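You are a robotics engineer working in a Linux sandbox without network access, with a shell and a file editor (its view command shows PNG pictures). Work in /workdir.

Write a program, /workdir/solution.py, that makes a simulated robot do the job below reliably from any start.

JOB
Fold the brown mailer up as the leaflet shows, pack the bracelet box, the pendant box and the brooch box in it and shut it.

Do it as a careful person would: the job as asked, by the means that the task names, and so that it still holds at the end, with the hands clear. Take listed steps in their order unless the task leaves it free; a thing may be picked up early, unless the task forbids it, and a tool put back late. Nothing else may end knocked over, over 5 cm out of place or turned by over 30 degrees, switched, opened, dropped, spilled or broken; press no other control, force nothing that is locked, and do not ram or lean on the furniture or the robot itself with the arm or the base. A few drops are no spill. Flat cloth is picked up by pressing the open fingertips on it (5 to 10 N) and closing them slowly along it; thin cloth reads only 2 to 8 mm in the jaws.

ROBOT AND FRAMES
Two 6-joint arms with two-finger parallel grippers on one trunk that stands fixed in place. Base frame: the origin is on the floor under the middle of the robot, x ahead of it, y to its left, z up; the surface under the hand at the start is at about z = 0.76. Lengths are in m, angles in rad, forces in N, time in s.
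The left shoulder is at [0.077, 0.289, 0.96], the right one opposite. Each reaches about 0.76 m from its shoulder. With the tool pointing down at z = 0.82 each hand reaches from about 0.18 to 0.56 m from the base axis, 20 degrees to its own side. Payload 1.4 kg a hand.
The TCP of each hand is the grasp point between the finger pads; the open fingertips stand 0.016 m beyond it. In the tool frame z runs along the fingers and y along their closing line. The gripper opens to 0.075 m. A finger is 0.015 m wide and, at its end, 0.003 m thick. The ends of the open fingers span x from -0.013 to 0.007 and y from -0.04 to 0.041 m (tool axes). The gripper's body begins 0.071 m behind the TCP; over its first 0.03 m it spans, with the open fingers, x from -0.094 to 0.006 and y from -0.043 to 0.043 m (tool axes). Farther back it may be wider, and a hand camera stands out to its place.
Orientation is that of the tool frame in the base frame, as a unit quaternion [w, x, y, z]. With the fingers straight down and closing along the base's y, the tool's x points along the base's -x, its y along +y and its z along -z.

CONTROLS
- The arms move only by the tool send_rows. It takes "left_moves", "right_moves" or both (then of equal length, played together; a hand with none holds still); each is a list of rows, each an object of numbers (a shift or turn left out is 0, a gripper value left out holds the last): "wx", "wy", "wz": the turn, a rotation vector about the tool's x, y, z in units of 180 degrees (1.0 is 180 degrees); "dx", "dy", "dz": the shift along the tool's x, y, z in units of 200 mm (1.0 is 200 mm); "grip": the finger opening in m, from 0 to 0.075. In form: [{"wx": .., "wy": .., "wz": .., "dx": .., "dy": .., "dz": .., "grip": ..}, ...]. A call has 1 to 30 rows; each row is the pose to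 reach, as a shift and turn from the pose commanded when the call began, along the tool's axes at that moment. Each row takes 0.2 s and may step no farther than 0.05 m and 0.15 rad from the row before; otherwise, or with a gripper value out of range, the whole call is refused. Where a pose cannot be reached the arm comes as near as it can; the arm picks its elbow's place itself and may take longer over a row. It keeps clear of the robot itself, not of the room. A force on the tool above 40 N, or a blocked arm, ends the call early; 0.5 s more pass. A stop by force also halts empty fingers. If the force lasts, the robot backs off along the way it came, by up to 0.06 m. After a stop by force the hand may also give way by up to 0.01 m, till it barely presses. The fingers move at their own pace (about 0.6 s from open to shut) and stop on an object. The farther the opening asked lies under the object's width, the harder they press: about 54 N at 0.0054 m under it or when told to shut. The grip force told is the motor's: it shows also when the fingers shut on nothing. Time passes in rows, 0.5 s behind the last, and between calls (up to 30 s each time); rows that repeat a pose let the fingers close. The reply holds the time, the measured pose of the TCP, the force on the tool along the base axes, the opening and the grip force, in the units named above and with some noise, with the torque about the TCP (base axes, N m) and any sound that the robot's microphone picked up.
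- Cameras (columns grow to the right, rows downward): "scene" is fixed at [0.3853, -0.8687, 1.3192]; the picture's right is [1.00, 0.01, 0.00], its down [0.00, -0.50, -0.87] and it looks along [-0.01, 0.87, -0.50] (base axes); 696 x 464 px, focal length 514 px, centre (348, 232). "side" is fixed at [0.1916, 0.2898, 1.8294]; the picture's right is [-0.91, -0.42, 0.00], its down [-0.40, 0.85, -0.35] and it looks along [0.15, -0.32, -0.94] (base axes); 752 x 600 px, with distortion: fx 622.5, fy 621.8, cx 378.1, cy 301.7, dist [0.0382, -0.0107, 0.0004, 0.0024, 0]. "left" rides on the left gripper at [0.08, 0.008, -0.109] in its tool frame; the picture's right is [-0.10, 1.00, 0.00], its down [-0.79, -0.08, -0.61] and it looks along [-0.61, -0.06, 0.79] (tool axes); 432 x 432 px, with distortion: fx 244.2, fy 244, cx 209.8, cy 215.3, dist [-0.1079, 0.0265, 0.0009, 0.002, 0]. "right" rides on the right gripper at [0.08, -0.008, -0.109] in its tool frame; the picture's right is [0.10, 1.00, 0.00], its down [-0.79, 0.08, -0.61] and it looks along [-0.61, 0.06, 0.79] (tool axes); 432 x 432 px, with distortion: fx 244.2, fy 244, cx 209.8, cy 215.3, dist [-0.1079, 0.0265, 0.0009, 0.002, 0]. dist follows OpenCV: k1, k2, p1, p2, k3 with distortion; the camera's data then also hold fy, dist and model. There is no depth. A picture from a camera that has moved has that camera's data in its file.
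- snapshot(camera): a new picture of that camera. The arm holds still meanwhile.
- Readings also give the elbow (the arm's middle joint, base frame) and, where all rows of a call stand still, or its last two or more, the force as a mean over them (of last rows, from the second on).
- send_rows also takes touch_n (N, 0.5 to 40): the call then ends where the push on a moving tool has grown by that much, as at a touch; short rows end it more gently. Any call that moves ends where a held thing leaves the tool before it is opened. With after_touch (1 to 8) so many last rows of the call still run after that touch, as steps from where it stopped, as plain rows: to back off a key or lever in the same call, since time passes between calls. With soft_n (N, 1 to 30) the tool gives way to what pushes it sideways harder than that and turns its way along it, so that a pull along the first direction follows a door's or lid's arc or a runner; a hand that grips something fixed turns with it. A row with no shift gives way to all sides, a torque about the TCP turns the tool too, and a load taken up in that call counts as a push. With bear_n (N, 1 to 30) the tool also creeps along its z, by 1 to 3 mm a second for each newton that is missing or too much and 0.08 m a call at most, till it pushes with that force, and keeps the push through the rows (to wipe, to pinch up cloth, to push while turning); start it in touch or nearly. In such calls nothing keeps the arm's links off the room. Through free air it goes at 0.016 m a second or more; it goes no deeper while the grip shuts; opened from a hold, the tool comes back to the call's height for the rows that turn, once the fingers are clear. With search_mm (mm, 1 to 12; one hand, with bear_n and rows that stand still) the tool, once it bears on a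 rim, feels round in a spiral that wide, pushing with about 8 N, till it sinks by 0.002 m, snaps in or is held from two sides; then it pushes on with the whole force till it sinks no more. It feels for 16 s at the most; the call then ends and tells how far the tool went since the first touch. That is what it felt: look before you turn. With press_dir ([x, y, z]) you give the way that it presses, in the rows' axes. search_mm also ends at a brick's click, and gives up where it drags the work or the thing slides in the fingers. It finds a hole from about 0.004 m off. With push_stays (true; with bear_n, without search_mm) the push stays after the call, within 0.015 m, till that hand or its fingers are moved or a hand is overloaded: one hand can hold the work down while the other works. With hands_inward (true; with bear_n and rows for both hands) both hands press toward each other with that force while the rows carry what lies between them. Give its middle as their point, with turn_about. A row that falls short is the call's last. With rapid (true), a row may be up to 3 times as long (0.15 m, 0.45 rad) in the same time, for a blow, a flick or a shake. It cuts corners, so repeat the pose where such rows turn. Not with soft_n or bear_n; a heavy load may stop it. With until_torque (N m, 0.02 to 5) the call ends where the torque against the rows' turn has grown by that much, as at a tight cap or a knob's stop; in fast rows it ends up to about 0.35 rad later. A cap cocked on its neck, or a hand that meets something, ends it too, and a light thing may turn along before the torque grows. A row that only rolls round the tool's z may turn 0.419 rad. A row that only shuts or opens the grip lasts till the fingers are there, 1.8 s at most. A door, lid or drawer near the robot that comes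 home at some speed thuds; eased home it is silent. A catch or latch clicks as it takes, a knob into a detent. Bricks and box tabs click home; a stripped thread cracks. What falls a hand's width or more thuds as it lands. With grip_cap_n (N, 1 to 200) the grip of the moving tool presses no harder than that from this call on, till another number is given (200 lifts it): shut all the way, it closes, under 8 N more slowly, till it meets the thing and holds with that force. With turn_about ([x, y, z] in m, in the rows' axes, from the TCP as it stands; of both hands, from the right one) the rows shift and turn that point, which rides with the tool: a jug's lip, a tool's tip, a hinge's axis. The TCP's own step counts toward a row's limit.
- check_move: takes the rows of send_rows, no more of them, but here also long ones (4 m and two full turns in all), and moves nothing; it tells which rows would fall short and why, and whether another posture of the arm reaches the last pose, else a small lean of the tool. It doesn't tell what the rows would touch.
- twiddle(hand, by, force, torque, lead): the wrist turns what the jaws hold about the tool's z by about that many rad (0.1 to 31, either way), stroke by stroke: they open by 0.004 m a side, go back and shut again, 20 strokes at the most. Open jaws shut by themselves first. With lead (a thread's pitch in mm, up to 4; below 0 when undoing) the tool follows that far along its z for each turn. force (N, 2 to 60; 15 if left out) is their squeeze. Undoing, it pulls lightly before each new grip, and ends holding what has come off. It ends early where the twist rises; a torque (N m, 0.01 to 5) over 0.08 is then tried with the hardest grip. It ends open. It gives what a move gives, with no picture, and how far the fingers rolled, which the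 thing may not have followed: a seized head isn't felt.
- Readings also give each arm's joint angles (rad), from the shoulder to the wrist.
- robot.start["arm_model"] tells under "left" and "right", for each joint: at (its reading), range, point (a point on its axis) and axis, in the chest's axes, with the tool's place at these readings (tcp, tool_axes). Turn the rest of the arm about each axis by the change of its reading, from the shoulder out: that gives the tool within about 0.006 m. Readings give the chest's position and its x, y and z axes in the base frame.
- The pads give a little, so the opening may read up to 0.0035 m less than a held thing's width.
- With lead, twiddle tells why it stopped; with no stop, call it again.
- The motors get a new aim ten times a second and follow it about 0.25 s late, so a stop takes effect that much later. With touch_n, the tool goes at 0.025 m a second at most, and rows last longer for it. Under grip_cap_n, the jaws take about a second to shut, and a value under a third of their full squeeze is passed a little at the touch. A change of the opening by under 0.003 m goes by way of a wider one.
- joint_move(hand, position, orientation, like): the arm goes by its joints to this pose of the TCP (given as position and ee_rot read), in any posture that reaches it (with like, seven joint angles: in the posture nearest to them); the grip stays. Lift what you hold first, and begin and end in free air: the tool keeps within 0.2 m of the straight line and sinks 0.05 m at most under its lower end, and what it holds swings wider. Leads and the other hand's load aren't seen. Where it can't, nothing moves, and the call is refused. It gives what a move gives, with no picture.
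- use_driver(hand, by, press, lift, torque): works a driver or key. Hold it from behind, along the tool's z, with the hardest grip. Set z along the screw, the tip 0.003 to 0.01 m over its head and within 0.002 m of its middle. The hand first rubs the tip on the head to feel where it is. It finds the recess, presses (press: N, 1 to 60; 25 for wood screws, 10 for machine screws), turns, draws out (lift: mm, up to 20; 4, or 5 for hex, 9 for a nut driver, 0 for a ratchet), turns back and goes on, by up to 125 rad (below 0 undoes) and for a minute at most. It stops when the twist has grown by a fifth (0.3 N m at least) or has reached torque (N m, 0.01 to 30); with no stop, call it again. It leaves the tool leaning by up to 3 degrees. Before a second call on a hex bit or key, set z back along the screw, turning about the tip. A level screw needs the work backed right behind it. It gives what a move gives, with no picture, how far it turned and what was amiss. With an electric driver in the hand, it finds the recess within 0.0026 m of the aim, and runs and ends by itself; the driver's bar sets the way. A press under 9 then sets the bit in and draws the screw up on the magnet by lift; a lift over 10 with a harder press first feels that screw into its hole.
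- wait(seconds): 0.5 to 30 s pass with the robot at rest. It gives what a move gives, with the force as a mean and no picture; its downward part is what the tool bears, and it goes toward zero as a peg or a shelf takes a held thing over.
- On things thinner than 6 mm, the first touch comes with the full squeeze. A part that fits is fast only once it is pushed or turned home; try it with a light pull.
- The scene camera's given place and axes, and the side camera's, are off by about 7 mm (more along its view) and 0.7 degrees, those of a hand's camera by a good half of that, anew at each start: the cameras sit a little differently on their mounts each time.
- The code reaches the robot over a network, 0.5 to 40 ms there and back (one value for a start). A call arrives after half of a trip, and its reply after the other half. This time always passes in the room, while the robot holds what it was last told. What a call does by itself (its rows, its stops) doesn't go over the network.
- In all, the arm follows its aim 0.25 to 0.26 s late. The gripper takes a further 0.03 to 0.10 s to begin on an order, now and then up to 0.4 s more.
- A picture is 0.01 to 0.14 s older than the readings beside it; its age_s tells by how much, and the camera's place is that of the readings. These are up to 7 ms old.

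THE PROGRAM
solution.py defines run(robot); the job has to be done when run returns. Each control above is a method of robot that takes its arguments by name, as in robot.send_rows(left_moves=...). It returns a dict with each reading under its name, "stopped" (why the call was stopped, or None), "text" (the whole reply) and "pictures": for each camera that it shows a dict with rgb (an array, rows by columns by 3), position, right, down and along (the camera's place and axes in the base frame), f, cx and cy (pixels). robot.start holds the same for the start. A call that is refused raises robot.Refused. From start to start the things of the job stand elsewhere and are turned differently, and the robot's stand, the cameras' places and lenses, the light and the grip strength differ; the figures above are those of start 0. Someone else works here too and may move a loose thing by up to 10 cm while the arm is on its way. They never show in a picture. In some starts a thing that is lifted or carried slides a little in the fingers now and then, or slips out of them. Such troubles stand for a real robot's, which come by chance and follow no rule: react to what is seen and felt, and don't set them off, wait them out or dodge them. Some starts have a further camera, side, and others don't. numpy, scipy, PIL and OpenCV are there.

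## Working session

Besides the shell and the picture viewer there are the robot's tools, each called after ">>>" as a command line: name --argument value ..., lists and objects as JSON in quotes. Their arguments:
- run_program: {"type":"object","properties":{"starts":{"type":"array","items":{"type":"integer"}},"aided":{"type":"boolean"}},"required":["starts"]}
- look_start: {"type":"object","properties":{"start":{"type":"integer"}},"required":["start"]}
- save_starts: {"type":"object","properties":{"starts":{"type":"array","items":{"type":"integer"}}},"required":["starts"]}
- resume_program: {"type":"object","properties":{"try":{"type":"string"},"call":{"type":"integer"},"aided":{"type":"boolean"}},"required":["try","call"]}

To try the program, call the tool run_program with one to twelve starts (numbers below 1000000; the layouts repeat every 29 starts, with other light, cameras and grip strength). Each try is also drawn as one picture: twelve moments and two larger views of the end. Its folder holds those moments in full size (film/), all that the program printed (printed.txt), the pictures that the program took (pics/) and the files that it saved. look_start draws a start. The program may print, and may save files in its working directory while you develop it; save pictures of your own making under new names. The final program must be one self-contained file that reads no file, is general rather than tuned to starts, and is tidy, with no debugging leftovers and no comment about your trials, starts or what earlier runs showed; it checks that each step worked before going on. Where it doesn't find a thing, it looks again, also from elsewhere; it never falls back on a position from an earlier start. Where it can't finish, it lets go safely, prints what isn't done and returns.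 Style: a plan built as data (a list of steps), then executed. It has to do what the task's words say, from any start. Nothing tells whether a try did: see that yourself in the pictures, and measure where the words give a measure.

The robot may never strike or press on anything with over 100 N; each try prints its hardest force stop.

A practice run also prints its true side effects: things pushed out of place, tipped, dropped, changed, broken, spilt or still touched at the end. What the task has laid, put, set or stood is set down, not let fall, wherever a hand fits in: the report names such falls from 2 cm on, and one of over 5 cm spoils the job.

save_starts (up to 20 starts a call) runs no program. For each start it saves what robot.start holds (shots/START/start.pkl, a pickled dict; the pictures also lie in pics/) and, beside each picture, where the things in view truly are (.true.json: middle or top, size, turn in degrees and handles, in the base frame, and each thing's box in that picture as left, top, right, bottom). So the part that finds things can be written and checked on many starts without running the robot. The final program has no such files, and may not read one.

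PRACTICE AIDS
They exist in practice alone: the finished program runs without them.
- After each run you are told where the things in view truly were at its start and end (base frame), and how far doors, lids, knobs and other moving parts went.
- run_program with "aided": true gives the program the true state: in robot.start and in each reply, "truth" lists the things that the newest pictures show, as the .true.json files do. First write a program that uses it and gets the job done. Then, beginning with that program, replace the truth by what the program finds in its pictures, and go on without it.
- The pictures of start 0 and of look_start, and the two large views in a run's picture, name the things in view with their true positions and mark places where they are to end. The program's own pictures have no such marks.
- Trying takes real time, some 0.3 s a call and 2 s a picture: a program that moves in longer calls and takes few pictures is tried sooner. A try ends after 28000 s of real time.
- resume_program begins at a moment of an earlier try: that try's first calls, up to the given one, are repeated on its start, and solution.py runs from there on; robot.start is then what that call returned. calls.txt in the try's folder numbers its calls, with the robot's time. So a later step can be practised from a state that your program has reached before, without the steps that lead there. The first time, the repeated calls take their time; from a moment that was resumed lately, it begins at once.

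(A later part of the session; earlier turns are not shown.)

```bash
cd /workdir; wc src/*; cat src/a_geom.py src/b_card.py
```

```text
  212  1235  8780 src/a_geom.py
   86   432  3682 src/b_card.py
  359  2431 19550 src/c_vision.py
  343  1837 17114 src/d_motion.py
  259  2241 15407 src/e_strokes.py
  143   788  7210 src/f_look.py
  453  2132 21749 src/g_job.py
   73   387  3309 src/h_plan.py
 1928 11483 96801 total
"""Folds the brown mailer, packs the three jewellery boxes in it and shuts it.

Lengths are in mm, forces in N, joint angles in rad and all other angles in degrees.
The mailer's frame has its origin under the middle of its floor, X towards the lid and Y to the left.
"""
from collections import Counter
from contextlib import suppress
from dataclasses import dataclass, field, replace
from itertools import chain, islice
from typing import Callable

import cv2
import numpy as np
from scipy.optimize import least_squares
from scipy.spatial import KDTree
from scipy.spatial.transform import Rotation

TABLE = 760.0
BOX_SIZES = {"bracelet box": (150, 42, 19), "pendant box": (80, 54, 19), "brooch box": (54, 54, 19)}
SIGN = {"left": 1, "right": -1}
OTHER = {"left": "right", "right": "left"}
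EX, EY, EZ = np.eye(3)


class Failed(Exception):
    """A step could not be done."""


# ---------------------------------------------------------------- geometry

def rot(vector):
    vector = np.array(vector, float)
    return Rotation.from_rotvec(vector.reshape(-1, 3)).as_matrix().reshape(vector.shape + (3,))


def turn(axis, degrees):
    return rot(np.radians(degrees)[..., None] * axis)


def rotvec(R):
    return Rotation.from_matrix(R.reshape(-1, 3, 3)).as_rotvec().reshape(R.shape[:-1])


def spin(R, vector):
    return np.einsum("...ab,...b->...a", R[..., :3, :3], vector)


def pose(R=np.eye(3), p=(0, 0, 0)):
    T = np.zeros(np.broadcast_shapes(np.shape(R)[:-2], np.shape(p)[:-1]) + (4, 4))
    T[..., :3, :3], T[..., :3, 3], T[..., 3, 3] = R, p, 1
    return T


def inv(T):
    R = np.swapaxes(T[..., :3, :3], -1, -2)
    return pose(R, -spin(R, T[..., :3, 3]))


def put(T, points):
    return spin(T, points) + T[..., :3, 3]


def about(axis, point, degrees):
    R = turn(axis, degrees)
    return pose(R, point - spin(R, point))


def between(first, last, share):
    """Tool axes part of the way from the first to the last."""
    return first @ rot(rotvec(np.swapaxes(first, -1, -2) @ last) * np.asarray(share)[..., None])


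def nudge(six):
    return pose(rot(six[..., :3]), six[..., 3:6])


def placed(x, y, heading):
    return pose(turn(EZ, heading), np.stack(np.broadcast_arrays(x, y, TABLE), -1))


def norm(vectors):
    return np.linalg.norm(vectors, axis=-1)


def unit(vectors):
    return vectors / np.maximum(norm(vectors), 1e-9)[..., None]


def box_distance(points, low, high):
    beyond = np.maximum(np.subtract(low, points), np.subtract(points, high))
    return norm(np.maximum(beyond, 0)) + np.minimum(beyond.max(-1), 0)


def distance_to_box(points, name, where):
    half = np.divide(BOX_SIZES[name], 2)
    return box_distance(put(inv(where), points), -half, half)


# ---------------------------------------------------------------- the arms

JOINT_POINTS = np.array([[0, 0, 0], [20, 0, 0], [20, 0, 264], [265, 0, 324], [339, 0, 324], [339, 0, 324.0]])
JOINT_AXES = np.array([EZ, EY, EY, EY, EZ, EX])
JOINT_LOW = np.array([-2.58, -1.535, -1.0, -1.535, -1.535, -2.059])
JOINT_HIGH = np.array([2.58, 2.059, 1.483, 1.535, 1.535, 2.059])
JOINT_STIFFNESS = np.array([250, 330, 330, 14, 15, 12.0])  # N m / rad
TCP_AT_ZERO = pose([[0, 0, 1], [0, 1, 0], [-1, 0, 0]], (505.3, 0, 280))
LINK_MASSES = [(1, 1.47, (20, 0, 130)), (2, 0.98, (140, 0, 318)), (3, 0.47, (320, 0, 378)),
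               (4, 0.40, (375, 0, 328)), (5, 0.70, (420, 0, 324))]
DOWN = np.diag([-1.0, 1, -1])
TIP = np.array([3, 0, 16.0])
PAD = np.array([2, 0, -4.0])
WIDE = 75.0

# How a real arm differs from its readings: joint offsets, camera mount, arm mount, sag under load.
TRIM_MEAN = np.r_[0, .012, 0, 0, 0, 0, [0] * 6, 0, -.024, 0, 0, 0, -3, 0, .0008, .0005, .008, .015, 0]
TRIM_SPREAD = np.r_[.01, .012, .01, .05, .03, .05, [.005] * 3, [4] * 3, .004, .01, 0, 15, 5, 4,
                    0, .0003, .0003, .004, .002, 0]

# Balls (x, y, z, radius) that cover one shut finger, the rest of the hand and the arm's links.
FINGER_BALLS = np.array([(3, 1, 13, 3), (2, 1.5, 1, 3.5), (-14, 1.5, 0, 3.5), (2, 3, -14, 4.5), (-28, 2, -15, 4),
                         (0, 5, -30, 7), (-44, 4, -31, 5), (-2, 9, -45, 9), (-30, 6, -42, 8), (-64, 8, -47, 6),
                         (-4, 13, -62, 11), (-44, 12, -62, 10), (-83, 12, -60, 8), (-4, 13, -80, 11)])
HAND_BALLS = np.array([(x, y, -84, 13) for x in (-7, -44, -81) for y in (-30, 0, 30)]
                      + [(x, y, -77, 6) for x in (-88, -62, -26, 0) for y in (-37, 37)]
                      + [(-44, 0, z, 34) for z in (-122, -165)]
                      + [(86, 0, -120, 18), (52, 0, -126, 9), (18, 0, -126, 10)], float)
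LINK_BALLS = [(3, (339, 0, 390), 38), (3, (300, 0, 355), 38), (3, (265, 0, 324), 40),
              (2, (205, 0, 324), 30), (2, (150, 0, 324), 30), (2, (95, 0, 324), 32), (2, (25, 0, 280), 50)]
BALL_RADII = np.r_[np.repeat(FINGER_BALLS[:, 3], 2), HAND_BALLS[:, 3], [b[2] for b in LINK_BALLS]]
FINGER_ENDS, FINGERS = 10, 2 * len(FINGER_BALLS)


class Arm:
    """One arm: its kinematics, its calibration and what it was last told."""

    def __init__(self, side):
        self.side = side
        self.base = np.array([60, 300 * SIGN[side], 960.0])
        self.trim = TRIM_MEAN.copy()
        self.camera = self.aim = self.pose = self.force = None
        self.gap = WIDE

    def links(self, q):
        steps = about(JOINT_AXES, JOINT_POINTS, np.degrees(q))
        frames = [pose(p=self.base)]
        for j in range(6):
            frames.append(frames[-1] @ steps[..., j, :, :])
        return np.stack(frames[1:], -3)

    def fk(self, q):
        return self.links(q)[..., 5, :, :] @ TCP_AT_ZERO

    def ik(self, T):
        """Joint angles for a TCP pose; beyond the arm's length the elbow comes out past its limit."""
        x, y, z = (T[..., :3, i] for i in range(3))
        wrist = T[..., :3, 3] - 166.3 * z - 44 * x - self.base
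        swing = np.arctan2(wrist[..., 1], wrist[..., 0])
        c, s = np.cos(swing), np.sin(swing)
        bend = np.arcsin(np.clip(c * z[..., 1] - s * z[..., 0], -1, 1))
        pitch = np.arctan2(-c * z[..., 0] - s * z[..., 1], -z[..., 2]) + np.pi / 2
        out = np.hypot(wrist[..., 0], wrist[..., 1]) - 20 - 74 * np.cos(pitch)
        up = wrist[..., 2] + 74 * np.sin(pitch)
        a, b, d = 264, np.hypot(245, 60), np.hypot(out, up)
        shoulder = np.arctan2(out, up) - np.arccos(np.clip((a * a + d * d - b * b) / (2 * a * d), -1, 1))
        elbow = np.arctan2(245, -60) - np.arccos(np.clip((a * a + b * b - d * d) / (2 * a * b), -1, 1))
        elbow = elbow - 0.1 * np.clip(d - (a + b - 2), 0, 5)
        before = rot(swing[..., None] * EZ) @ rot(pitch[..., None] * EY) @ rot(bend[..., None] * EZ)
        across = spin(np.swapaxes(before, -1, -2), y)
        roll = np.arctan2(across[..., 2], across[..., 1])
        return np.stack([swing, shoulder, elbow, pitch - shoulder - elbow, bend, roll], -1)

    @staticmethod
    def torques(frames, point, force):
        lever = point[..., None, :] - put(frames, JOINT_POINTS)
        return (np.cross(spin(frames, JOINT_AXES), lever) * np.asarray(force)[..., None, :]).sum(-1) / 1000

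    def weight(self, frames):
        return sum(self.torques(frames, put(frames[..., k, :, :], centre), -9.81 * mass * EZ) * (np.arange(6) <= k)
                   for k, mass, centre in LINK_MASSES)

    def mount(self, trim):
        return pose(p=self.base) @ nudge(trim[12:18]) @ pose(p=-self.base)

    def true(self, q, trim=None):
        """Where the unloaded TCP really is at these motor angles."""
        trim = self.trim if trim is None else trim
        return self.mount(trim) @ self.fk(q + trim[:6] + trim[18:] * self.weight(self.links(q)))

    def eye(self, q, trim=None):
        trim = self.trim if trim is None else trim
        return self.true(q, trim) @ self.camera @ nudge(trim[6:12])

    def motor(self, T, force=(0, 0, 0)):
        """Motor angles that bring the real TCP to T while the fingertips push with that force."""
        q = self.ik(inv(self.mount(self.trim)) @ T)
        frames = self.links(q)
        load = self.torques(frames, put(T, TIP), force)
        return q - self.trim[:6] - self.trim[18:] * (self.weight(frames) - load) + load / JOINT_STIFFNESS

    def balls(self, T, gap):
        both = np.tile([1, -1], len(FINGER_BALLS))
        local = np.zeros(np.shape(gap) + (FINGERS + len(HAND_BALLS), 3))
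        local[...] = np.r_[np.repeat(FINGER_BALLS[:, :3], 2, 0), HAND_BALLS[:, :3]]
        local[..., :FINGERS, 1] = (local[..., :FINGERS, 1] + np.asarray(gap)[..., None] / 2) * both
        frames = self.links(self.ik(T))[..., [b[0] for b in LINK_BALLS], :, :]
        return np.concatenate([put(T[..., None, :, :], local), put(frames, [b[1] for b in LINK_BALLS])], -2)


def joint_room(q):
    return np.minimum(q - JOINT_LOW, JOINT_HIGH - q).min(-1)


# ---------------------------------------------------------------- the mailer

CARD = 2.8


@dataclass
class Panel:
    """A flat piece of the blank; `out` points away from its crease, which lies `crease` from the origin."""
    parent: str
    out: np.ndarray
    crease: float
    outline: np.ndarray

    def __post_init__(self):
        corners = np.array(self.outline, float)
        if cv2.contourArea(corners.astype("f"), oriented=True) < 0:
            corners = corners[::-1]
        self.outline = np.c_[corners, np.full(len(corners), CARD / 2)]
        self.normals = unit(np.cross(np.roll(self.outline, -1, 0) - self.outline, EZ))
        self.offsets = (self.normals * self.outline).sum(1)
        self.axis = np.cross(self.out, EZ)
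        self.pivot = self.out * self.crease + EZ * CARD / 2
        self.length = (self.outline @ self.out).max() - self.crease

    def fold(self, degrees):
        return about(self.axis, self.pivot, degrees)

    def point(self, radius, along):
        """A point of the flat blank, `radius` from the crease and at the coordinate `along` beside it."""
        return self.pivot + self.out * np.asarray(radius, float)[..., None] + np.abs(self.axis) * along

    def outside(self, points):
        return (points @ self.normals.T - self.offsets).max(-1)


def cut_panels():
    def both_sides(half):
        return half + [(x, -y) for x, y in half[::-1]]

    def both_ends(half):
        return half + [(-x, y) for x, y in half[::-1]]

    panels = {
        "floor": Panel(None, EX, 0, both_sides([(-66.5, 108.3), (66.5, 108.3)])),
        "front wall": Panel("floor", -EX, 66.5, both_sides([(-137.3, 105), (-66.5, 105)])),
        "back wall": Panel("floor", EX, 66.5, both_sides([(66.5, 105), (137.2, 105)])),
        "lid": Panel("back wall", EX, 137.2, both_sides([(137.2, 96.5), (267, 96.5)])),
        "tuck flap": Panel("lid", EX, 267, both_sides([(267, 92), (311, 92), (321, 89), (328, 82), (331, 72)])),
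    }
    ear = np.array([(69, 105), (135.8, 105), (133.5, 141), (120, 166.5), (70, 166.5)])
    wing = [(140, 96.5), (146, 116), (158, 133), (175, 147), (196, 158.5), (239, 158.5), (260, 96.5)]
    for side, s in SIGN.items():
        for name, parent, crease, outline in (
                ("front ear", "front wall", 105, ear * (-1, 1)),
                ("back ear", "back wall", 105, ear),
                ("outer wall", "floor", 108.3, both_ends([(67.7, 108.3), (67.7, 179.3)])),
                ("wall top", f"{side} outer wall", 179.3, both_ends([(64, 179.3), (64, 186.1)])),
                ("inner wall", f"{side} wall top", 186.1, both_ends([(64, 186.1), (60.7, 254.5)])),
                ("lid wing", "lid", 96.5, wing)):
            panels[f"{side} {name}"] = Panel(parent, EY * s, crease, np.multiply(outline, (1, s)))
    return panels


PANELS = cut_panels()


def panel_frames(angles):
    """For each panel, the pose that takes points of the flat blank to the folded mailer."""
    frames = {None: np.eye(4)}
    for name, panel in PANELS.items():
        frames[name] = frames[panel.parent] @ panel.fold(angles.get(name, 0.0))
    return frames


def card_distance(points, angles, skip=()):
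    """Distance from points (..., moments, balls, 3) to the card; an angle may differ from moment to moment."""
    nearest = np.inf
    frames = panel_frames(angles)
    for name, panel in PANELS.items():
        if name not in skip:
            back = inv(frames[name])
            local = points @ np.swapaxes(back[..., :3, :3], -1, -2) + back[..., None, :3, 3]
            nearest = np.minimum(nearest, np.hypot(np.maximum(panel.outside(local), 0), local[..., 2] - CARD / 2))
    return nearest - CARD / 2
```

```bash
cd /workdir; cat src/d_motion.py
```

```text
# ---------------------------------------------------------------- moving without bumping into things

ROW_TIME = 0.2
NOWHERE = np.array([3000.0, 0, 0])
ROBOT_BODY = [((-150, -470, 800), (165, 470, 858)), ((-40, -40, 850), (40, 40, 1600)),
              ((10, 250, 850), (125, 350, 1000)), ((10, -350, 850), (125, -250, 1000))]


def tight(room, least, plenty):
    """0 where there is plenty of room, 1 where there is just enough, and more below that."""
    return np.maximum((plenty - room) / (plenty - least), 0) ** 2


def pointing(roll, lean, towards):
    """Tool axes: fingers down, rolled, and with the wrist leaning towards that compass direction."""
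    return turn(spin(turn(EZ, towards), EY), lean) @ turn(EZ, roll) @ DOWN


def tip_at(R, point, tip=TIP):
    return pose(R, point - spin(R, tip))


@dataclass
class Stroke:
    """The ways in which a hand could make one movement; poses and forces are in the mailer's frame."""
    side: str
    poses: np.ndarray  # ways x moments x 4 x 4
    cost: np.ndarray
    gaps: np.ndarray = 0.0
    forces: np.ndarray = 0.0
    angles: dict = field(default_factory=dict)
    touches: tuple = ()
    shifts: np.ndarray = field(default_factory=pose)  # where the mailer has got to at each moment

    def __post_init__(self):
        moments = self.poses.shape[-3]
        self.shifts = np.broadcast_to(self.shifts, (moments, 4, 4))
        self.gaps = np.broadcast_to(self.gaps, moments).astype(float)
        self.forces = np.broadcast_to(self.forces, (moments, 3)).astype(float)

    def way(self, index):
        return replace(self, poses=self.poses[index], cost=self.cost[index])

    def after(self, moment):
        return Stroke(self.side, self.poses[moment:], self.cost, self.gaps[moment:], self.forces[moment:])


class Rig:
    """The two arms and what is known about the things around them."""

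    def __init__(self, robot):
        self.robot = robot
        self.reply = robot.start
        self.arms = {side: Arm(side) for side in SIGN}
        self.random = np.random.default_rng(0)
        self.place = NOWHERE
        self.angles = {name: 0.0 for name in PANELS if name != "floor"}
        self.boxes = {}
        self.carried = {}
        self.clicks = 0
        for side in SIGN:
            self.take_readings_as_aim(side)

    @property
    def frame(self):
        return placed(*self.place)

    def read_pose(self, side):
        w, x, y, z = self.reply[f"{side}_ee_rot"]
        return pose(Rotation.from_quat([x, y, z, w]).as_matrix(), np.multiply(self.reply[f"{side}_position"], 1000))

    def read_joints(self, side):
        return self.arms[side].ik(self.read_pose(side))

    def read_force(self, side):
        """The push of that hand on its work, in the mailer's axes."""
        return -spin(inv(self.frame), self.reply.get(f"{side}_mean force", self.reply[f"{side}_force"]))

    def read_gap(self, side):
        return self.reply[f"{side}_opening"] * 1000

    def hand(self, side):
        """Where that hand is, in the mailer's frame."""
        return inv(self.frame) @ self.arms[side].true(self.read_joints(side))

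    def take_readings_as_aim(self, side):
        arm = self.arms[side]
        arm.aim, arm.force = self.read_pose(side), np.zeros(3)
        arm.pose = arm.true(self.read_joints(side))

    def wait(self, seconds):
        self.hear(self.robot.wait(seconds=seconds))

    def hear(self, reply):
        self.reply = reply
        self.clicks += str(reply.get("heard")).count("click")

    def play(self, tracks, rest=0, **options):
        """Sends rows of motor angles and finger gaps for one or both arms, splitting rows that are too long."""
        pieces, rows = 1, {}
        for side, (q, gaps) in tracks.items():
            arm = self.arms[side]
            q = np.r_[[arm.ik(arm.aim)], np.clip(q, JOINT_LOW + .004, JOINT_HIGH - .004)]
            steps = inv(arm.fk(q[:-1])) @ arm.fk(q[1:])
            pieces = np.maximum(pieces, np.maximum(norm(steps[:, :3, 3]) / 48, norm(rotvec(steps[:, :3, :3])) / .144))
            rows[side] = np.c_[q, np.r_[arm.gap, gaps]]
        ends = np.r_[0, np.cumsum(np.ceil(pieces))]
        order = np.arange(1, ends[-1] + rest + 1)
        while len(order):
            part, moves = np.array_split(order, -(-len(order) // 30))[0], {}
            for side in tracks:
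                arm = self.arms[side]
                *q, gaps = (np.interp(part, ends, column) for column in rows[side].T)
                aims = arm.fk(np.transpose(q))
                steps = inv(arm.aim) @ aims
                table = np.c_[rotvec(steps[:, :3, :3]) / np.pi, steps[:, :3, 3] / 200, np.clip(gaps / 1000, 0, .075)]
                moves[f"{side}_moves"] = [dict(zip(("wx", "wy", "wz", "dx", "dy", "dz", "grip"), row))
                                          for row in table.tolist()]
                arm.aim, arm.gap = aims[-1], gaps[-1]
            order = order[self.send(list(tracks), len(part), **moves, **options):]

    def send(self, sides, count, **arguments):
        """Gives the number of rows that are done; card that brushes past the fingers is no reason to give up."""
        try:
            self.hear(self.robot.send_rows(**arguments))
            stop, short = self.reply["stopped"], any("out of reach" in key for key in self.reply)
        except self.robot.Refused as refusal:
            stop, short = str(refusal), True
        if short:
            for side in sides:
                self.settle(side)
        if stop: self.note(f"STOP {stop[:70]} {self.reply['left_force']} {self.reply['right_force']}")
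        if stop and "left the tool" in stop and not (short or self.carried):
            pressing = {side: (arm.ik(arm.aim)[None], np.array([arm.gap]))
                        for side, arm in self.arms.items() if side not in sides}
            for side, arm in self.arms.items():
                arm.aim = self.read_pose(side)
            if pressing:
                self.play(pressing)
            return max(int(stop.split()[3]) - 1, 0)
        if stop or short:
            for side in SIGN:
                self.take_readings_as_aim(side)
            raise Failed(f"an arm was stopped: {stop or 'out of reach'}")
        return count

    def settle(self, side):
        """Makes the arm's aim the place where it is, after a move was cut short."""
        try:
            self.reply = self.robot.joint_move(hand=side, position=list(self.reply[f"{side}_position"]),
                                               orientation=list(self.reply[f"{side}_ee_rot"]))
        except self.robot.Refused:
            pass
        self.take_readings_as_aim(side)

    def glide(self, goals, speed=60, rest=0, **options):
        """Moves hands in step through (poses, gaps, forces) given in the mailer's frame."""
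        keys, spans = {}, 1e-3
        for side, (poses, gaps, forces) in goals.items():
            arm = self.arms[side]
            poses = np.concatenate([[arm.pose], self.frame @ np.reshape(poses, (-1, 4, 4))])
            gaps = np.r_[arm.gap, np.broadcast_to(arm.gap if gaps is None else gaps, len(poses) - 1)]
            forces = np.r_[[arm.force], np.broadcast_to(spin(self.frame, forces), (len(poses) - 1, 3))]
            aims = arm.fk(arm.motor(poses, forces))
            steps = inv(aims[:-1]) @ aims[1:]
            spans = np.maximum(spans, np.max([norm(steps[:, :3, 3]) / speed, norm(rotvec(steps[:, :3, :3])) / .55,
                                              np.abs(np.diff(gaps)) / 60], 0))
            keys[side] = poses, gaps, forces
        times = np.r_[0, np.cumsum(spans)]
        at = np.interp(np.linspace(0, times[-1], int(times[-1] / ROW_TIME) + 2)[1:], times, np.arange(len(times)))
        i = np.minimum(at.astype(int), len(spans) - 1)
        share = (at - i)[:, None]
        tracks = {}
        for side, (poses, gaps, forces) in keys.items():
            arm = self.arms[side]
            steps = inv(poses[i]) @ poses[i + 1]
            dense = poses[i] @ pose(rot(rotvec(steps[:, :3, :3]) * share), steps[:, :3, 3] * share)
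            tracks[side] = (arm.motor(dense, forces[i] + (forces[i + 1] - forces[i]) * share),
                            np.interp(at, np.arange(len(gaps)), gaps))
            arm.pose, arm.force = poses[-1], forces[-1]
        self.play(tracks, rest, **options)

    def move(self, side, poses, gaps=None, forces=(0, 0, 0), **options):
        self.glide({side: (poses, gaps, forces)}, **options)

    def follow(self, stroke, part, **options):
        self.move(stroke.side, stroke.poses[part], stroke.gaps[part], stroke.forces[part], **options)

    def grip(self, side, gap, squeeze=200):
        arm = self.arms[side]
        self.play({side: (arm.ik(arm.aim)[None], np.array([gap], float))}, rest=3, grip_cap_n=squeeze)

    def crowding(self, side, poses, gaps, angles=None, touches=(), shifts=np.eye(4), spare=0):
        """How cramped a hand is at each of its poses (base frame), and the balls that cover its arm there."""
        balls = self.arms[side].balls(poses, gaps)
        local = put(inv(self.frame @ shifts)[..., None, :, :], balls)
        angles = {**self.angles, **(angles or {})}
        loose = np.concatenate([card_distance(local[..., :FINGERS, :], angles, touches),
                                card_distance(local[..., FINGERS:, :], angles)], -1)
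        for name, where in self.boxes.items():
            if name not in touches:
                loose = np.minimum(loose, distance_to_box(balls, name, where))
        low = local[..., 2] - BALL_RADII
        if "table" in touches:
            low = low[..., FINGER_ENDS:]
        return (self.near_body(balls) + tight(low.min(-1), 3, 8 + spare)
                + tight((loose - BALL_RADII).min(-1), 2, 8 + spare)), balls

    @staticmethod
    def near_body(balls):
        return tight((np.min([box_distance(balls, *box) for box in ROBOT_BODY], 0) - BALL_RADII).min(-1), 14, 26)

    @staticmethod
    def elbowing(balls, others):
        balls, others = np.float32(balls - (400, 0, TABLE)), np.float32(others - (400, 0, TABLE))
        square = ((balls ** 2).sum(-1)[..., :, None] + (others ** 2).sum(-1)[..., None, :]
                  - 2 * balls @ np.swapaxes(others, -1, -2))
        apart = np.sqrt(np.maximum(square, 0)) - np.float32(BALL_RADII[:, None] + BALL_RADII)
        return tight(apart.min((-1, -2)), 18, 35)

    def rate(self, stroke, keep=60):
        """The best ways of a stroke: their numbers, how cramped they are and the balls that they sweep."""
        moments = stroke.poses.shape[1]
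        some = np.unique(np.linspace(0, moments - 1, min(moments, 14)).round().astype(int))
        poses = self.frame @ stroke.poses[:, some]
        arm = self.arms[stroke.side]
        q = arm.motor(poses, spin(self.frame, stroke.forces[some]))
        strain = tight(joint_room(q).min(1), .02, .14)
        ways = np.argsort(stroke.cost + strain)[:8 * keep]
        angles = {name: a[some] if np.size(a) == moments > 1 else a for name, a in stroke.angles.items()}
        crowding, balls = self.crowding(stroke.side, poses[ways], stroke.gaps[some], angles, stroke.touches, stroke.shifts[some])
        aimed = arm.balls(arm.fk(q[ways, ::2]), stroke.gaps[some][::2])
        cramp = strain[ways] + crowding.max(1) + self.near_body(aimed).max(1)
        balls = np.concatenate([balls, aimed], 1)
        best = np.argsort(stroke.cost[ways] + cramp)[:keep]
        return ways[best], cramp[best], balls[best]

    def choose(self, first, *others, limit=4.0):
        """Picks a way for a stroke of one hand and for the strokes that the other hand makes meanwhile."""
        ways, cramp, balls = self.rate(first)
        total, picks = first.cost[ways] + cramp, []
        for stroke in others:
            its_ways, its_cramp, its_balls = self.rate(stroke, 30)
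            pair = its_cramp + np.array([self.elbowing(its_balls[:, :, None], b).max((1, 2)) for b in balls])
            best = (pair + stroke.cost[its_ways]).argmin(1)
            pair = pair[np.arange(len(ways)), best]
            total, cramp = total + pair + stroke.cost[its_ways[best]], np.maximum(cramp, pair)
            picks.append(its_ways[best])
        best = total.argmin()
        self.cramp = cramp[best], total[best]
        if cramp[best] > limit:
            raise Failed("there is no room for the hands")
        return [first.way(ways[best])] + [stroke.way(pick[best]) for stroke, pick in zip(others, picks)]

    def travel(self, side, goal, gap, rest=0):
        """Takes a hand through free air to a pose in the mailer's frame, round whatever is in the way."""
        arm, other = self.arms[side], self.arms[OTHER[side]]
        goal = self.frame @ goal
        low, high = JOINT_LOW + .01, JOINT_HIGH - .01
        start, end = arm.ik(arm.aim), np.clip(arm.motor(goal), low, high)
        others = other.balls(other.pose, other.gap)

        def route(bows, share):
            waves = np.sin(np.pi * share[:, None] * np.arange(1, 5))
            return np.clip(start + (end - start) * share[:, None] + waves @ bows, low, high)

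        def opening(share):
            return np.interp(share, (.25, .75), (arm.gap, gap))

        share = np.linspace(0, 1, 26)
        bows, spread = np.zeros((4, 6)), np.array([.25, .25, .25, .3, .3, .2]) / np.arange(1, 5)[:, None]
        for attempt in range(24):
            tries = bows + self.random.normal(size=(24, 4, 6)) * spread * np.linspace(0, 1, 24)[:, None, None] ** 2
            q = route(tries if attempt else tries[:1], share)
            poses = arm.true(q)
            cramp, balls = self.crowding(side, poses, opening(share), spare=16)
            cramp += self.elbowing(balls, others) + self.load_crowding(side, poses) + tight(joint_room(q), 0, .05)
            cramp = np.sqrt(cramp)
            excused = np.maximum(cramp[:, :1] - 6 * share, cramp[:, -1:] - 6 * share[::-1])
            worst = np.maximum(cramp - np.maximum(excused, 0), 0)
            best = (worst.max(1) + worst.mean(1) + .2 * norm(np.diff(q, axis=1)).sum(1)).argmin()
            bows = tries[best]
            if worst[best].max() < .15 + .03 * attempt:
                break
        if worst[best].max() > 1:
            raise Failed(f"there is no free way for the {side} hand")
        share = np.linspace(0, 1, 200)
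        q = route(bows, share)
        steps = inv(arm.fk(q[:-1])) @ arm.fk(q[1:])
        spans = np.max([norm(steps[:, :3, 3]) / 220, norm(rotvec(steps[:, :3, :3])) / .68,
                        np.abs(np.diff(q, axis=0)).max(1) / .9], 0)
        times = np.r_[0, np.cumsum(spans + 1e-3)]
        share = np.interp(np.linspace(0, times[-1], int(times[-1] / ROW_TIME) + 2)[1:], times, share)
        arm.pose, arm.force = goal, np.zeros(3)
        self.play({side: (route(bows, share), opening(share))}, rest)

    def load_crowding(self, side, poses):
        """How near a carried box comes to the card, the table and the robot."""
        if side not in self.carried:
            return 0
        name, held = self.carried[side]
        points = put((poses @ held)[..., None, :, :], box_points(name))
        room = np.min([card_distance(put(inv(self.frame), points), self.angles), points[..., 2] - TABLE - 20,
                       box_distance(points, *ROBOT_BODY[0])], 0)
        return tight(room.min(-1), 8, 30)

    def begin(self, stroke):
        self.travel(stroke.side, stroke.poses[0], stroke.gaps[0])

    def feel_down(self, side, target, depth=7):
        """Lowers the fingertips until they bear on something; gives how far above the target that was."""
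        self.move(side, pose(p=6 * EZ) @ target, rest=2)
        idle = np.clip(self.read_force(side)[2], -1, 1)
        for height in np.arange(0, -depth, -1.5):
            self.move(side, pose(p=height * EZ) @ target, rest=2)
            if idle - self.read_force(side)[2] > 2.2:
                return self.hand(side)[2, 3] - target[2, 3]
        raise Failed(f"the {side} hand feels nothing under it")

    def press(self, hold, force, sideways=0):
        """Sets the fingertips on the card and presses it to the table."""
        side, target = hold.side, hold.poses[0]
        self.travel(side, target @ pose(p=-35 * EZ), hold.gaps[0])
        height = self.feel_down(side, target, 14)
        hold.poses = pose(p=height * EZ) @ hold.poses
        hold.forces[0] = -.6 * force * EZ
        self.bear(hold, 0, -force * EZ + sideways)

    def bear(self, stroke, moment, force):
        """Corrects a stroke's push at one moment until the arm feels that force."""
        for _ in range(5):
            self.follow(stroke, moment, speed=40, rest=2)
            missing = force - self.read_force(stroke.side)
            if abs(missing[2]) < 2 and norm(missing[:2]) < 1.5:
                break
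            stroke.forces[moment] += np.clip(.8 * missing, -6, 6)

    def let_go(self, *holds):
        self.glide({hold.side: (hold.poses[-1], None, (0, 0, 0)) for hold in holds}, rest=1)
        self.glide({hold.side: ([pose(p=6 * EZ) @ hold.poses[-1], hold.poses[-1] @ pose(p=-35 * EZ)], None, (0, 0, 0))
                    for hold in holds})
```

```bash
cd /workdir; cat src/e_strokes.py
```

```text
# ---------------------------------------------------------------- movements that fold card

HOLD = 19  # N with which one hand pins the card to the table
SIGHT = np.array([0, -.36, .93])
BERTHS = {"bracelet box": (35, 0), "pendant box": (-22, 29), "brooch box": (-22, -46)}


def compass(vector):
    return np.degrees(np.arctan2(vector[1], vector[0]))


def holding(side, spots, swings=(), on=("floor",)):
    """Shut fingertips standing on the card, clear of all that swings about meanwhile."""
    spot, roll, lean, towards = choices(range(len(spots)), range(-135, 181, 45), (0, 15, 28, 40, 50, 58), range(0, 360, 20))
    wanted = (lean > 0) | (towards == 0)
    spot, roll, lean, towards = spot[wanted].astype(int), roll[wanted], lean[wanted], towards[wanted]
    points = np.c_[np.array(spots)[spot], CARD + 2.5 * np.sin(np.radians(lean))]
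    return Stroke(side, tip_at(pointing(roll, lean, towards), points)[:, None], (lean / 70) ** 2 + .1 * spot,
                  forces=-HOLD * EZ, angles=dict(swings), touches=(*on, "table"))


def floor_holding(side, swings):
    return holding(side, [(x, y * SIGN[side]) for y in (30, 55, 75) for x in (0, -20)], swings)


def dragging(side, shifts, angles):
    """Shut fingertips stand on the card and take it along."""
    flap = side_swings(side, 0, 0)
    if max(angles[name] for name in flap) < 8:
        stand = holding(side, np.multiply([(-52, 170), (0, 240), (52, 170), (0, 170), (0, 135)], (1, SIGN[side])), on=flap)
    else:
        stand = holding(side, np.multiply([(0, 75), (-20, 65)], (1, SIGN[side])))
    return Stroke(side, shifts @ stand.poses, stand.cost, forces=-10 * EZ, touches=stand.touches, shifts=shifts)


def facing(name, flip, tilt, slant=0.0, yaw=0.0):
    """Tool axes with the fingers closing across a flat panel's edge and the wrist tilted outwards."""
    panel = PANELS[name]
    return (turn(EZ, yaw) @ turn(panel.axis, -np.asarray(tilt)) @ turn(panel.out, slant)
            @ turn(EZ, compass(panel.axis) + flip) @ DOWN)


def on_face(name, swings, radii, along, proud=CARD / 2):
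    """Points on a panel's outer face while the card swings."""
    return put(panel_frames(swings)[name], PANELS[name].point(radii, along) - np.multiply.outer(proud, EZ))


def riding(name, swings, radii, along, flip, yaw):
    """Poses of a hand whose fingers lie along both faces of a panel while the card swings."""
    return panel_frames(swings)[name] @ tip_at(facing(name, flip, 90, yaw=yaw), PANELS[name].point(radii, along), PAD)


def prying(side, name, along, swings, radii, pushes):
    """The pad of one open finger catches a flat panel's cut edge, lifts it and goes on along its outer face."""
    panel, gap = PANELS[name], 50
    beyond, heights, tilts = np.array([(6, 35, 6), (6, 0, 6), (0, 0, 6), (0, 2, 10), (0, 4, 28)]).T
    edge = panel.point(panel.length + beyond, along) + np.outer(heights - CARD / 2, EZ)
    points = on_face(name, swings, radii, along)
    flip, slant, tilt = choices((0, 180), range(-30, 31, 10), (42, 35, 28, 23))[..., None]
    risen = np.maximum.accumulate(points[:, 2])
    tilts = np.minimum(np.r_[tilts, np.interp(risen, (10, 18, 40, 65), (34, 42, 42, 28))], tilt)
    axes = facing(name, flip, tilts, slant)
    finger = TIP + np.outer(np.sign(axes[:, 0, :, 1] @ panel.out) * gap / 2, EY)
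    forces = -np.outer(np.r_[0, 0, [pushes[0]] * 3, pushes], panel.out)
    forces[1:3, 2] = -1.5, -2
    cost = ((42 - tilt) / 28) ** 2 + (slant / 25) ** 2
    return Stroke(side, tip_at(axes, np.r_[edge, points], finger[:, None]), cost[:, 0], gap, forces,
                  {name: np.r_[0 * heights, angles] for name, angles in swings.items()}, (name, "table"))


def front_raising(side):
    """Pries the front wall up and folds it far enough over to spring back upright."""
    wall = np.array([8, 15, 22, 30, 38, 50, 65, 80, 100, 122, 140, 156])
    stroke = prying(side, "front wall", 35 * SIGN[side], {"front wall": wall}, np.interp(wall, (38, 72), (70, 59)),
                    np.interp(wall, (35, 65, 140), (7.5, 4, 2.5)))
    stroke.forces[-2:, 2] = -6, -15
    return stroke


def wing_creasing(side):
    """Pries a lid wing up far enough for its edge to stay well off the table."""
    name, wing = f"{side} lid wing", np.array([9, 17, 26, 36, 46, 57])
    return prying(side, name, 216, {name: wing}, 61, np.interp(wing, (30, 57), (7, 3)))


def back_raising(side, angles):
    """Grips a creased wing and by it folds the back wall over and the lid back."""
    name = f"{side} lid wing"
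    start = angles["back wall"], angles["lid"], angles[name]
    wall, lid, wing, radii, gaps, pushes = np.array([
        (*start, 110, 40, 0), (*start, 76, 30, 0), (*start, 50, 12, 0),
        (12, 7, start[2], 50, 0, 1.2), (35, 7, 20, 50, 0, 1.2), (60, 7, 15, 50, 0, 1.2), (85, 3, 15, 50, 0, 2),
        (105, -12, 10, 50, 0, 3), (125, -30, 5, 50, 0, 4), (140, -44, 0, 50, 0, 6), (154, -57, 0, 50, 0, 12),
        (135, -40, 0, 50, 0, 3), (115, -18, -6, 50, 0, 0), (88, 26, -14, 50, 0, -4),
        (95, -8, 0, 50, 0, 0), (95, -8, 0, 50, 36, 0), (95, -8, 4, 95, 36, 0)]).T
    passed = np.maximum.accumulate(wall) <= min(start[0], 100)
    wall[passed], lid[passed] = start[:2]
    swings = {"back wall": wall, "lid": lid, name: wing}
    flip, first, last = choices((0, 180), range(-40, 41, 10), range(-60, 1, 10))[..., None]
    yaw = SIGN[side] * (first + (last - first) * np.minimum(np.maximum.accumulate(wall) / 85, 1))
    forces = spin(panel_frames(swings)["back wall"], EZ) * pushes[:, None]
    return Stroke(side, riding(name, swings, radii, 212, flip, yaw), (np.abs(first - last) / 30 + ((last + 25) / 50) ** 2)[:, 0],
                  gaps, forces, swings, (name, "lid", "table"))


def side_swings(side, outer, over):
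    return {f"{side} outer wall": outer, f"{side} wall top": over / 2, f"{side} inner wall": over / 2}


def side_raising(side):
    """Pries a side flap up, stands its outer wall against the ears and bends the inner wall over them."""
    outer, over = np.array([(2, 4), (4, 7), (7, 11), (12, 18), (20, 22), (35, 22), (55, 20), (72, 18), (88, 18),
                            (88, 45), (88, 75), (88, 105)], float).T
    return prying(side, f"{side} inner wall", -6, side_swings(side, outer, over), np.interp(outer + over, (38, 72), (67.5, 52)),
                  np.interp(outer + over, (11, 45, 110, 180), (6, 2.5, 1.5, 0)))


def side_rolling(side, angles):
    """One finger rolls the inner wall down while the other backs the outer wall, until they pinch both."""
    s, name = SIGN[side], f"{side} inner wall"
    outer, over = angles[f"{side} outer wall"], angles[f"{side} wall top"] + angles[name]
    outer = np.r_[outer - 8, np.linspace(outer - 8, 90, 4), [90] * 8]
    over = np.r_[[over] * 4, np.linspace(over + 10, 180, 9)]
    swings = side_swings(side, outer, over)
    points = on_face(name, swings, np.interp(over, (110, 150), (32, 67)), 0, CARD / 2 + 1.5)
    points[0] += 15 * s * EY + 15 * EZ
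    points[:, 2] = np.maximum(points[:, 2], 10.5)
    gaps = np.clip(108.2 + np.interp(over, (110, 150), (9, 0)) - s * points[:, 1], 9, WIDE)
    gaps[:gaps.argmax()] = gaps.max()
    flip, slant, tilt = choices((0, 180), range(-30, 31, 5), (10, 20))[..., None]
    axes = facing(name, flip, tilt * np.interp(over, (110, 165), (1, 0)), slant)
    finger = np.zeros(axes.shape[:-1]) + 14.5 * EZ
    finger[..., 1] = -s * np.sign(axes[..., 1, 1]) * (gaps / 2 + 1.5)
    cost = (slant / 30) ** 2 + (20 - tilt) / 30
    return Stroke(side, tip_at(axes, points, finger), cost[:, 0], gaps, 0, swings,
                  (*swings, f"{side} front ear", f"{side} back ear"))


def ear_folding(side, end, angles):
    """Shut fingers swing an ear far inwards; they push low down, so that its wall is not bent back."""
    name, ahead = f"{side} {end} ear", 1 if end == "back" else -1
    start = angles[name] - 26
    swing = np.r_[start, np.linspace(start, 153, 13)]
    radii, heights = np.interp(swing, (-60, 0), (62, 46)), np.interp(swing, (-30, 30, 90), (22, 18, 11))
    frames = panel_frames({**angles, name: swing})[name]
    points = put(frames, PANELS[name].point(radii, ahead * (65 + heights[:, None])) - 3 * EZ)
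    points[:, 2] = np.maximum(points[:, 2], 11)
    roll, lean, first, more = choices(range(-150, 181, 15), (20, 30, 40, 50, 60), range(-45, 16, 15), (0, 25))[..., None]
    towards = SIGN[side] * (90 + ahead * (first + more * np.interp(swing, (0, 120), (0, 1))))
    poses = tip_at(pointing(roll, lean, towards), points)
    poses[:, 0] = poses[:, 0] @ pose(p=-60 * EZ)
    pushed = np.r_[[angles[name]] * 2, (swing + np.interp(swing, (0, 90), (40, 12)))[2:]]
    return Stroke(side, poses, (((lean - 30) / 40) ** 2 + ((first + 30) / 60) ** 2 + (25 - more) / 200)[:, 0], 0,
                  spin(frames, EZ) * np.r_[0, 0, [1.2] * 12][:, None], {name: pushed}, ("table",))


def wall_holding(side, shifts=np.eye(4)[None], swings=()):
    """The fingers come down over a finished side wall, grip it and take the tray along."""
    flip, yaw, along = choices((0, 180), range(-50, 51, 10), (-25, -40, -5))[..., None]
    name = f"{side} outer wall"
    poses = pose(p=-3.4 * SIGN[side] * EY) @ riding(name, {name: 90}, 60, along[..., None], flip, yaw)
    return Stroke(side, np.concatenate([poses @ pose(p=-60 * EZ), shifts @ poses], 1),
                  ((yaw / 50) ** 2 + np.abs(along + 25) / 100)[:, 0], np.r_[34, [0] * len(shifts)], angles=dict(swings),
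                  touches=(*side_swings(side, 0, 0), f"{side} front ear", f"{side} back ear"), shifts=np.r_[shifts[:1], shifts])


def flap_twisting(side, angles, lid, flap, radius=42):
    """Grips the tuck flap by a corner, and leads both it and the lid through these angles."""
    name = "tuck flap"
    swings = {"lid": np.r_[[angles["lid"]] * 2, lid], name: np.r_[[angles[name]] * 2, flap]}
    flip, yaw = choices((0, 180), range(0, 126, 5))[..., None]
    along = np.interp(yaw, (0, 60, 120), (58, 72, 92))[..., None] * SIGN[side]
    poses = riding(name, {**angles, **swings}, radius, along, flip, yaw * SIGN[side])
    poses[:, 0] = poses[:, 0] @ pose(p=-55 * EZ)
    return Stroke(side, poses, ((yaw[:, 0] - 60) / 80) ** 2, np.r_[36, np.zeros(np.size(lid) + 1)], 0, swings, (name,))


def wing_rolling(side, angles):
    """One finger swings a lid wing round while the other stays behind the lid, until they pinch both."""
    name, panel = f"{side} lid wing", PANELS[f"{side} lid wing"]
    wing = np.r_[angles[name] - 20, np.linspace(angles[name] - 20, 167, 13)]
    points = put(panel.fold(wing), panel.point(46, 199) - 3 * EZ)
    points[0] += 40 * panel.out
    gaps = np.maximum(points[:, 2] - 1.5 + np.interp(wing, (100, 140), (12, 0)), 0)
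    flip, yaw = choices((0, 180), range(-60, 11, 5))[..., None]
    axes = facing(name, flip, 90, yaw=yaw * SIGN[side] + 0 * wing)
    finger = np.zeros(axes.shape[:-1]) + (3, 0, 14.5)
    finger[..., 1] = np.sign(axes[..., 2, 1]) * (gaps / 2 + 1.5)
    poses = panel_frames(angles)["lid"] @ tip_at(axes, points, finger)
    return Stroke(side, poses, (yaw[:, 0] / 50) ** 2, gaps, 0, {**angles, name: wing}, (name, "lid"))


def flap_tucking(side, angles):
    """Grips the side of the tuck flap, lowers the lid by it and leads the flap in behind the front wall."""
    name, back = "tuck flap", angles["back wall"] - 90
    lean = back + angles["lid"]
    lean = np.r_[lean, np.linspace(lean, 55, 6), 60, 64, 67]
    swings = {"lid": lean - back, name: np.r_[angles[name], np.linspace(angles[name], 112, 6), 112, 108, 102]}
    flip, yaw, twist = choices((0, 180), (98, 102, 106), (0, 8, 16, 24))[..., None]
    frames = panel_frames({**angles, **swings})[name]
    point = PANELS[name].point(30, 95 * SIGN[side])
    poses = frames @ tip_at(turn(PANELS[name].axis, twist * np.r_[1, 1, .7, .4, .1, [0] * 5])
                            @ facing(name, flip, 90, yaw=yaw * SIGN[side]), point, PAD)
    poses[:, 0] = poses[:, 0] @ pose(p=-45 * EZ)
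    return Stroke(side, poses, ((yaw - 98) / 20 + (twist / 20) ** 2)[:, 0], np.r_[30, [0] * 9], 0, swings,
                  (name, "lid", f"{side} lid wing"))


def lid_pressing(side, angles):
    """Shut fingertips come down on the half-shut lid and press it home."""
    swings = {"lid": np.array([67, 67, 74, 82, 91]) + 90 - angles["back wall"], "tuck flap": 92}
    points = on_face("lid", {**angles, **swings}, 90, 35 * SIGN[side], 2.5)
    points[0] += 30 * EZ
    roll, lean, towards = choices(range(-135, 181, 45), (0, 15, 30), range(0, 360, 30))[..., None]
    return Stroke(side, tip_at(pointing(roll, lean, towards), points), (lean[:, 0] / 50) ** 2, 0,
                  np.outer((0, -2, -3, -3, -7), EZ), swings, ("lid",))


def symmetries(name):
    length, width, _ = BOX_SIZES[name]
    return pose(turn(EZ, np.arange(0, 360, 90 if length == width else 180)))


def carrying(side, name, origin, targets, costs):
    """Grips a box across its width, and sets it down at one of the targets."""
    length, width, height = BOX_SIZES[name]
    alike = symmetries(name)
    first, flip, target, slant, along = choices(range(len(alike)), (0, 180), range(len(targets)),
                                                (-20, 0, 10, 17, 24, 32, 45), (0, min(length / 2 - 22, 14)))
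    held = tip_at(pointing(0, slant, 180), (4 - height / 2) * EZ - np.outer(along, EX))
    pick, drop = origin @ alike[first.astype(int)] @ held, targets[target.astype(int)] @ pose(turn(EZ, flip)) @ held
    poses = np.stack([pose(p=60 * EZ) @ pick, pick, pose(p=100 * EZ) @ drop, pose(p=30 * EZ) @ drop, drop], 1)
    return Stroke(side, poses, ((slant - 10) / 40) ** 2 + along / 100 + costs[target.astype(int)],
                  width + np.array([21, 21, 4, 4, 4]), touches=(name, "floor", "table"))


def pulling(side, name, first, last):
    """Shut fingertips bear on a box's top and draw its middle from the first point to the last."""
    points = np.array([first, first, first, last, last, last]) + np.outer((45, 13, 11, 11, 13, 45), EZ)
    roll, lean, towards, nearer = choices((-45, 0, 45), range(20, 66, 9), range(140, 241, 10), (0, 10))[..., None]
    forces = np.outer((0, 0, -6, -6, 0, 0), EZ) + np.outer((0, 0, 1, 2.5, 0, 0), unit(last - first))
    poses = tip_at(pointing(roll, lean, towards), points + spin(turn(EZ, towards), EX) * nearer[..., None])
    return Stroke(side, poses, ((lean / 60) ** 2 + nearer / 20)[:, 0], 0, forces, touches=(name, "table"))


def berths(name):
    """Where a box goes in the tray; it is tilted a little, so that the fingers stay clear of the wall."""
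    (x, y), (_, width, height) = BERTHS[name], BOX_SIZES[name]
    tilt = np.array([6, 9, 12, 15, 18.0])
    rise = (height * np.cos(np.radians(tilt)) + width * np.sin(np.radians(tilt))) / 2
    return pose(turn(EY, -np.sign(x) * tilt) @ turn(EZ, 90), (x, y, CARD) + np.outer(rise, EZ)), (tilt / 20) ** 2


def viewing(side, camera, target, bearing, lean, distance):
    """Poses in which the hand's camera has the target in the part of its picture that the fingers leave free."""
    roll, more_lean, aside, farther = choices(range(-90, 91, 15), range(-20, 21, 10), range(-45, 46, 15), (0, -40, -80))
    poses = tip_at(pointing(roll, lean + more_lean, bearing + aside), target, put(camera, np.outer(distance + farther, SIGHT)))
    cost = (roll / 90) ** 2 + (more_lean / 20) ** 2 + (aside / 40) ** 2 + (farther / 60) ** 2
    return Stroke(side, poses[:, None], cost, WIDE)
```

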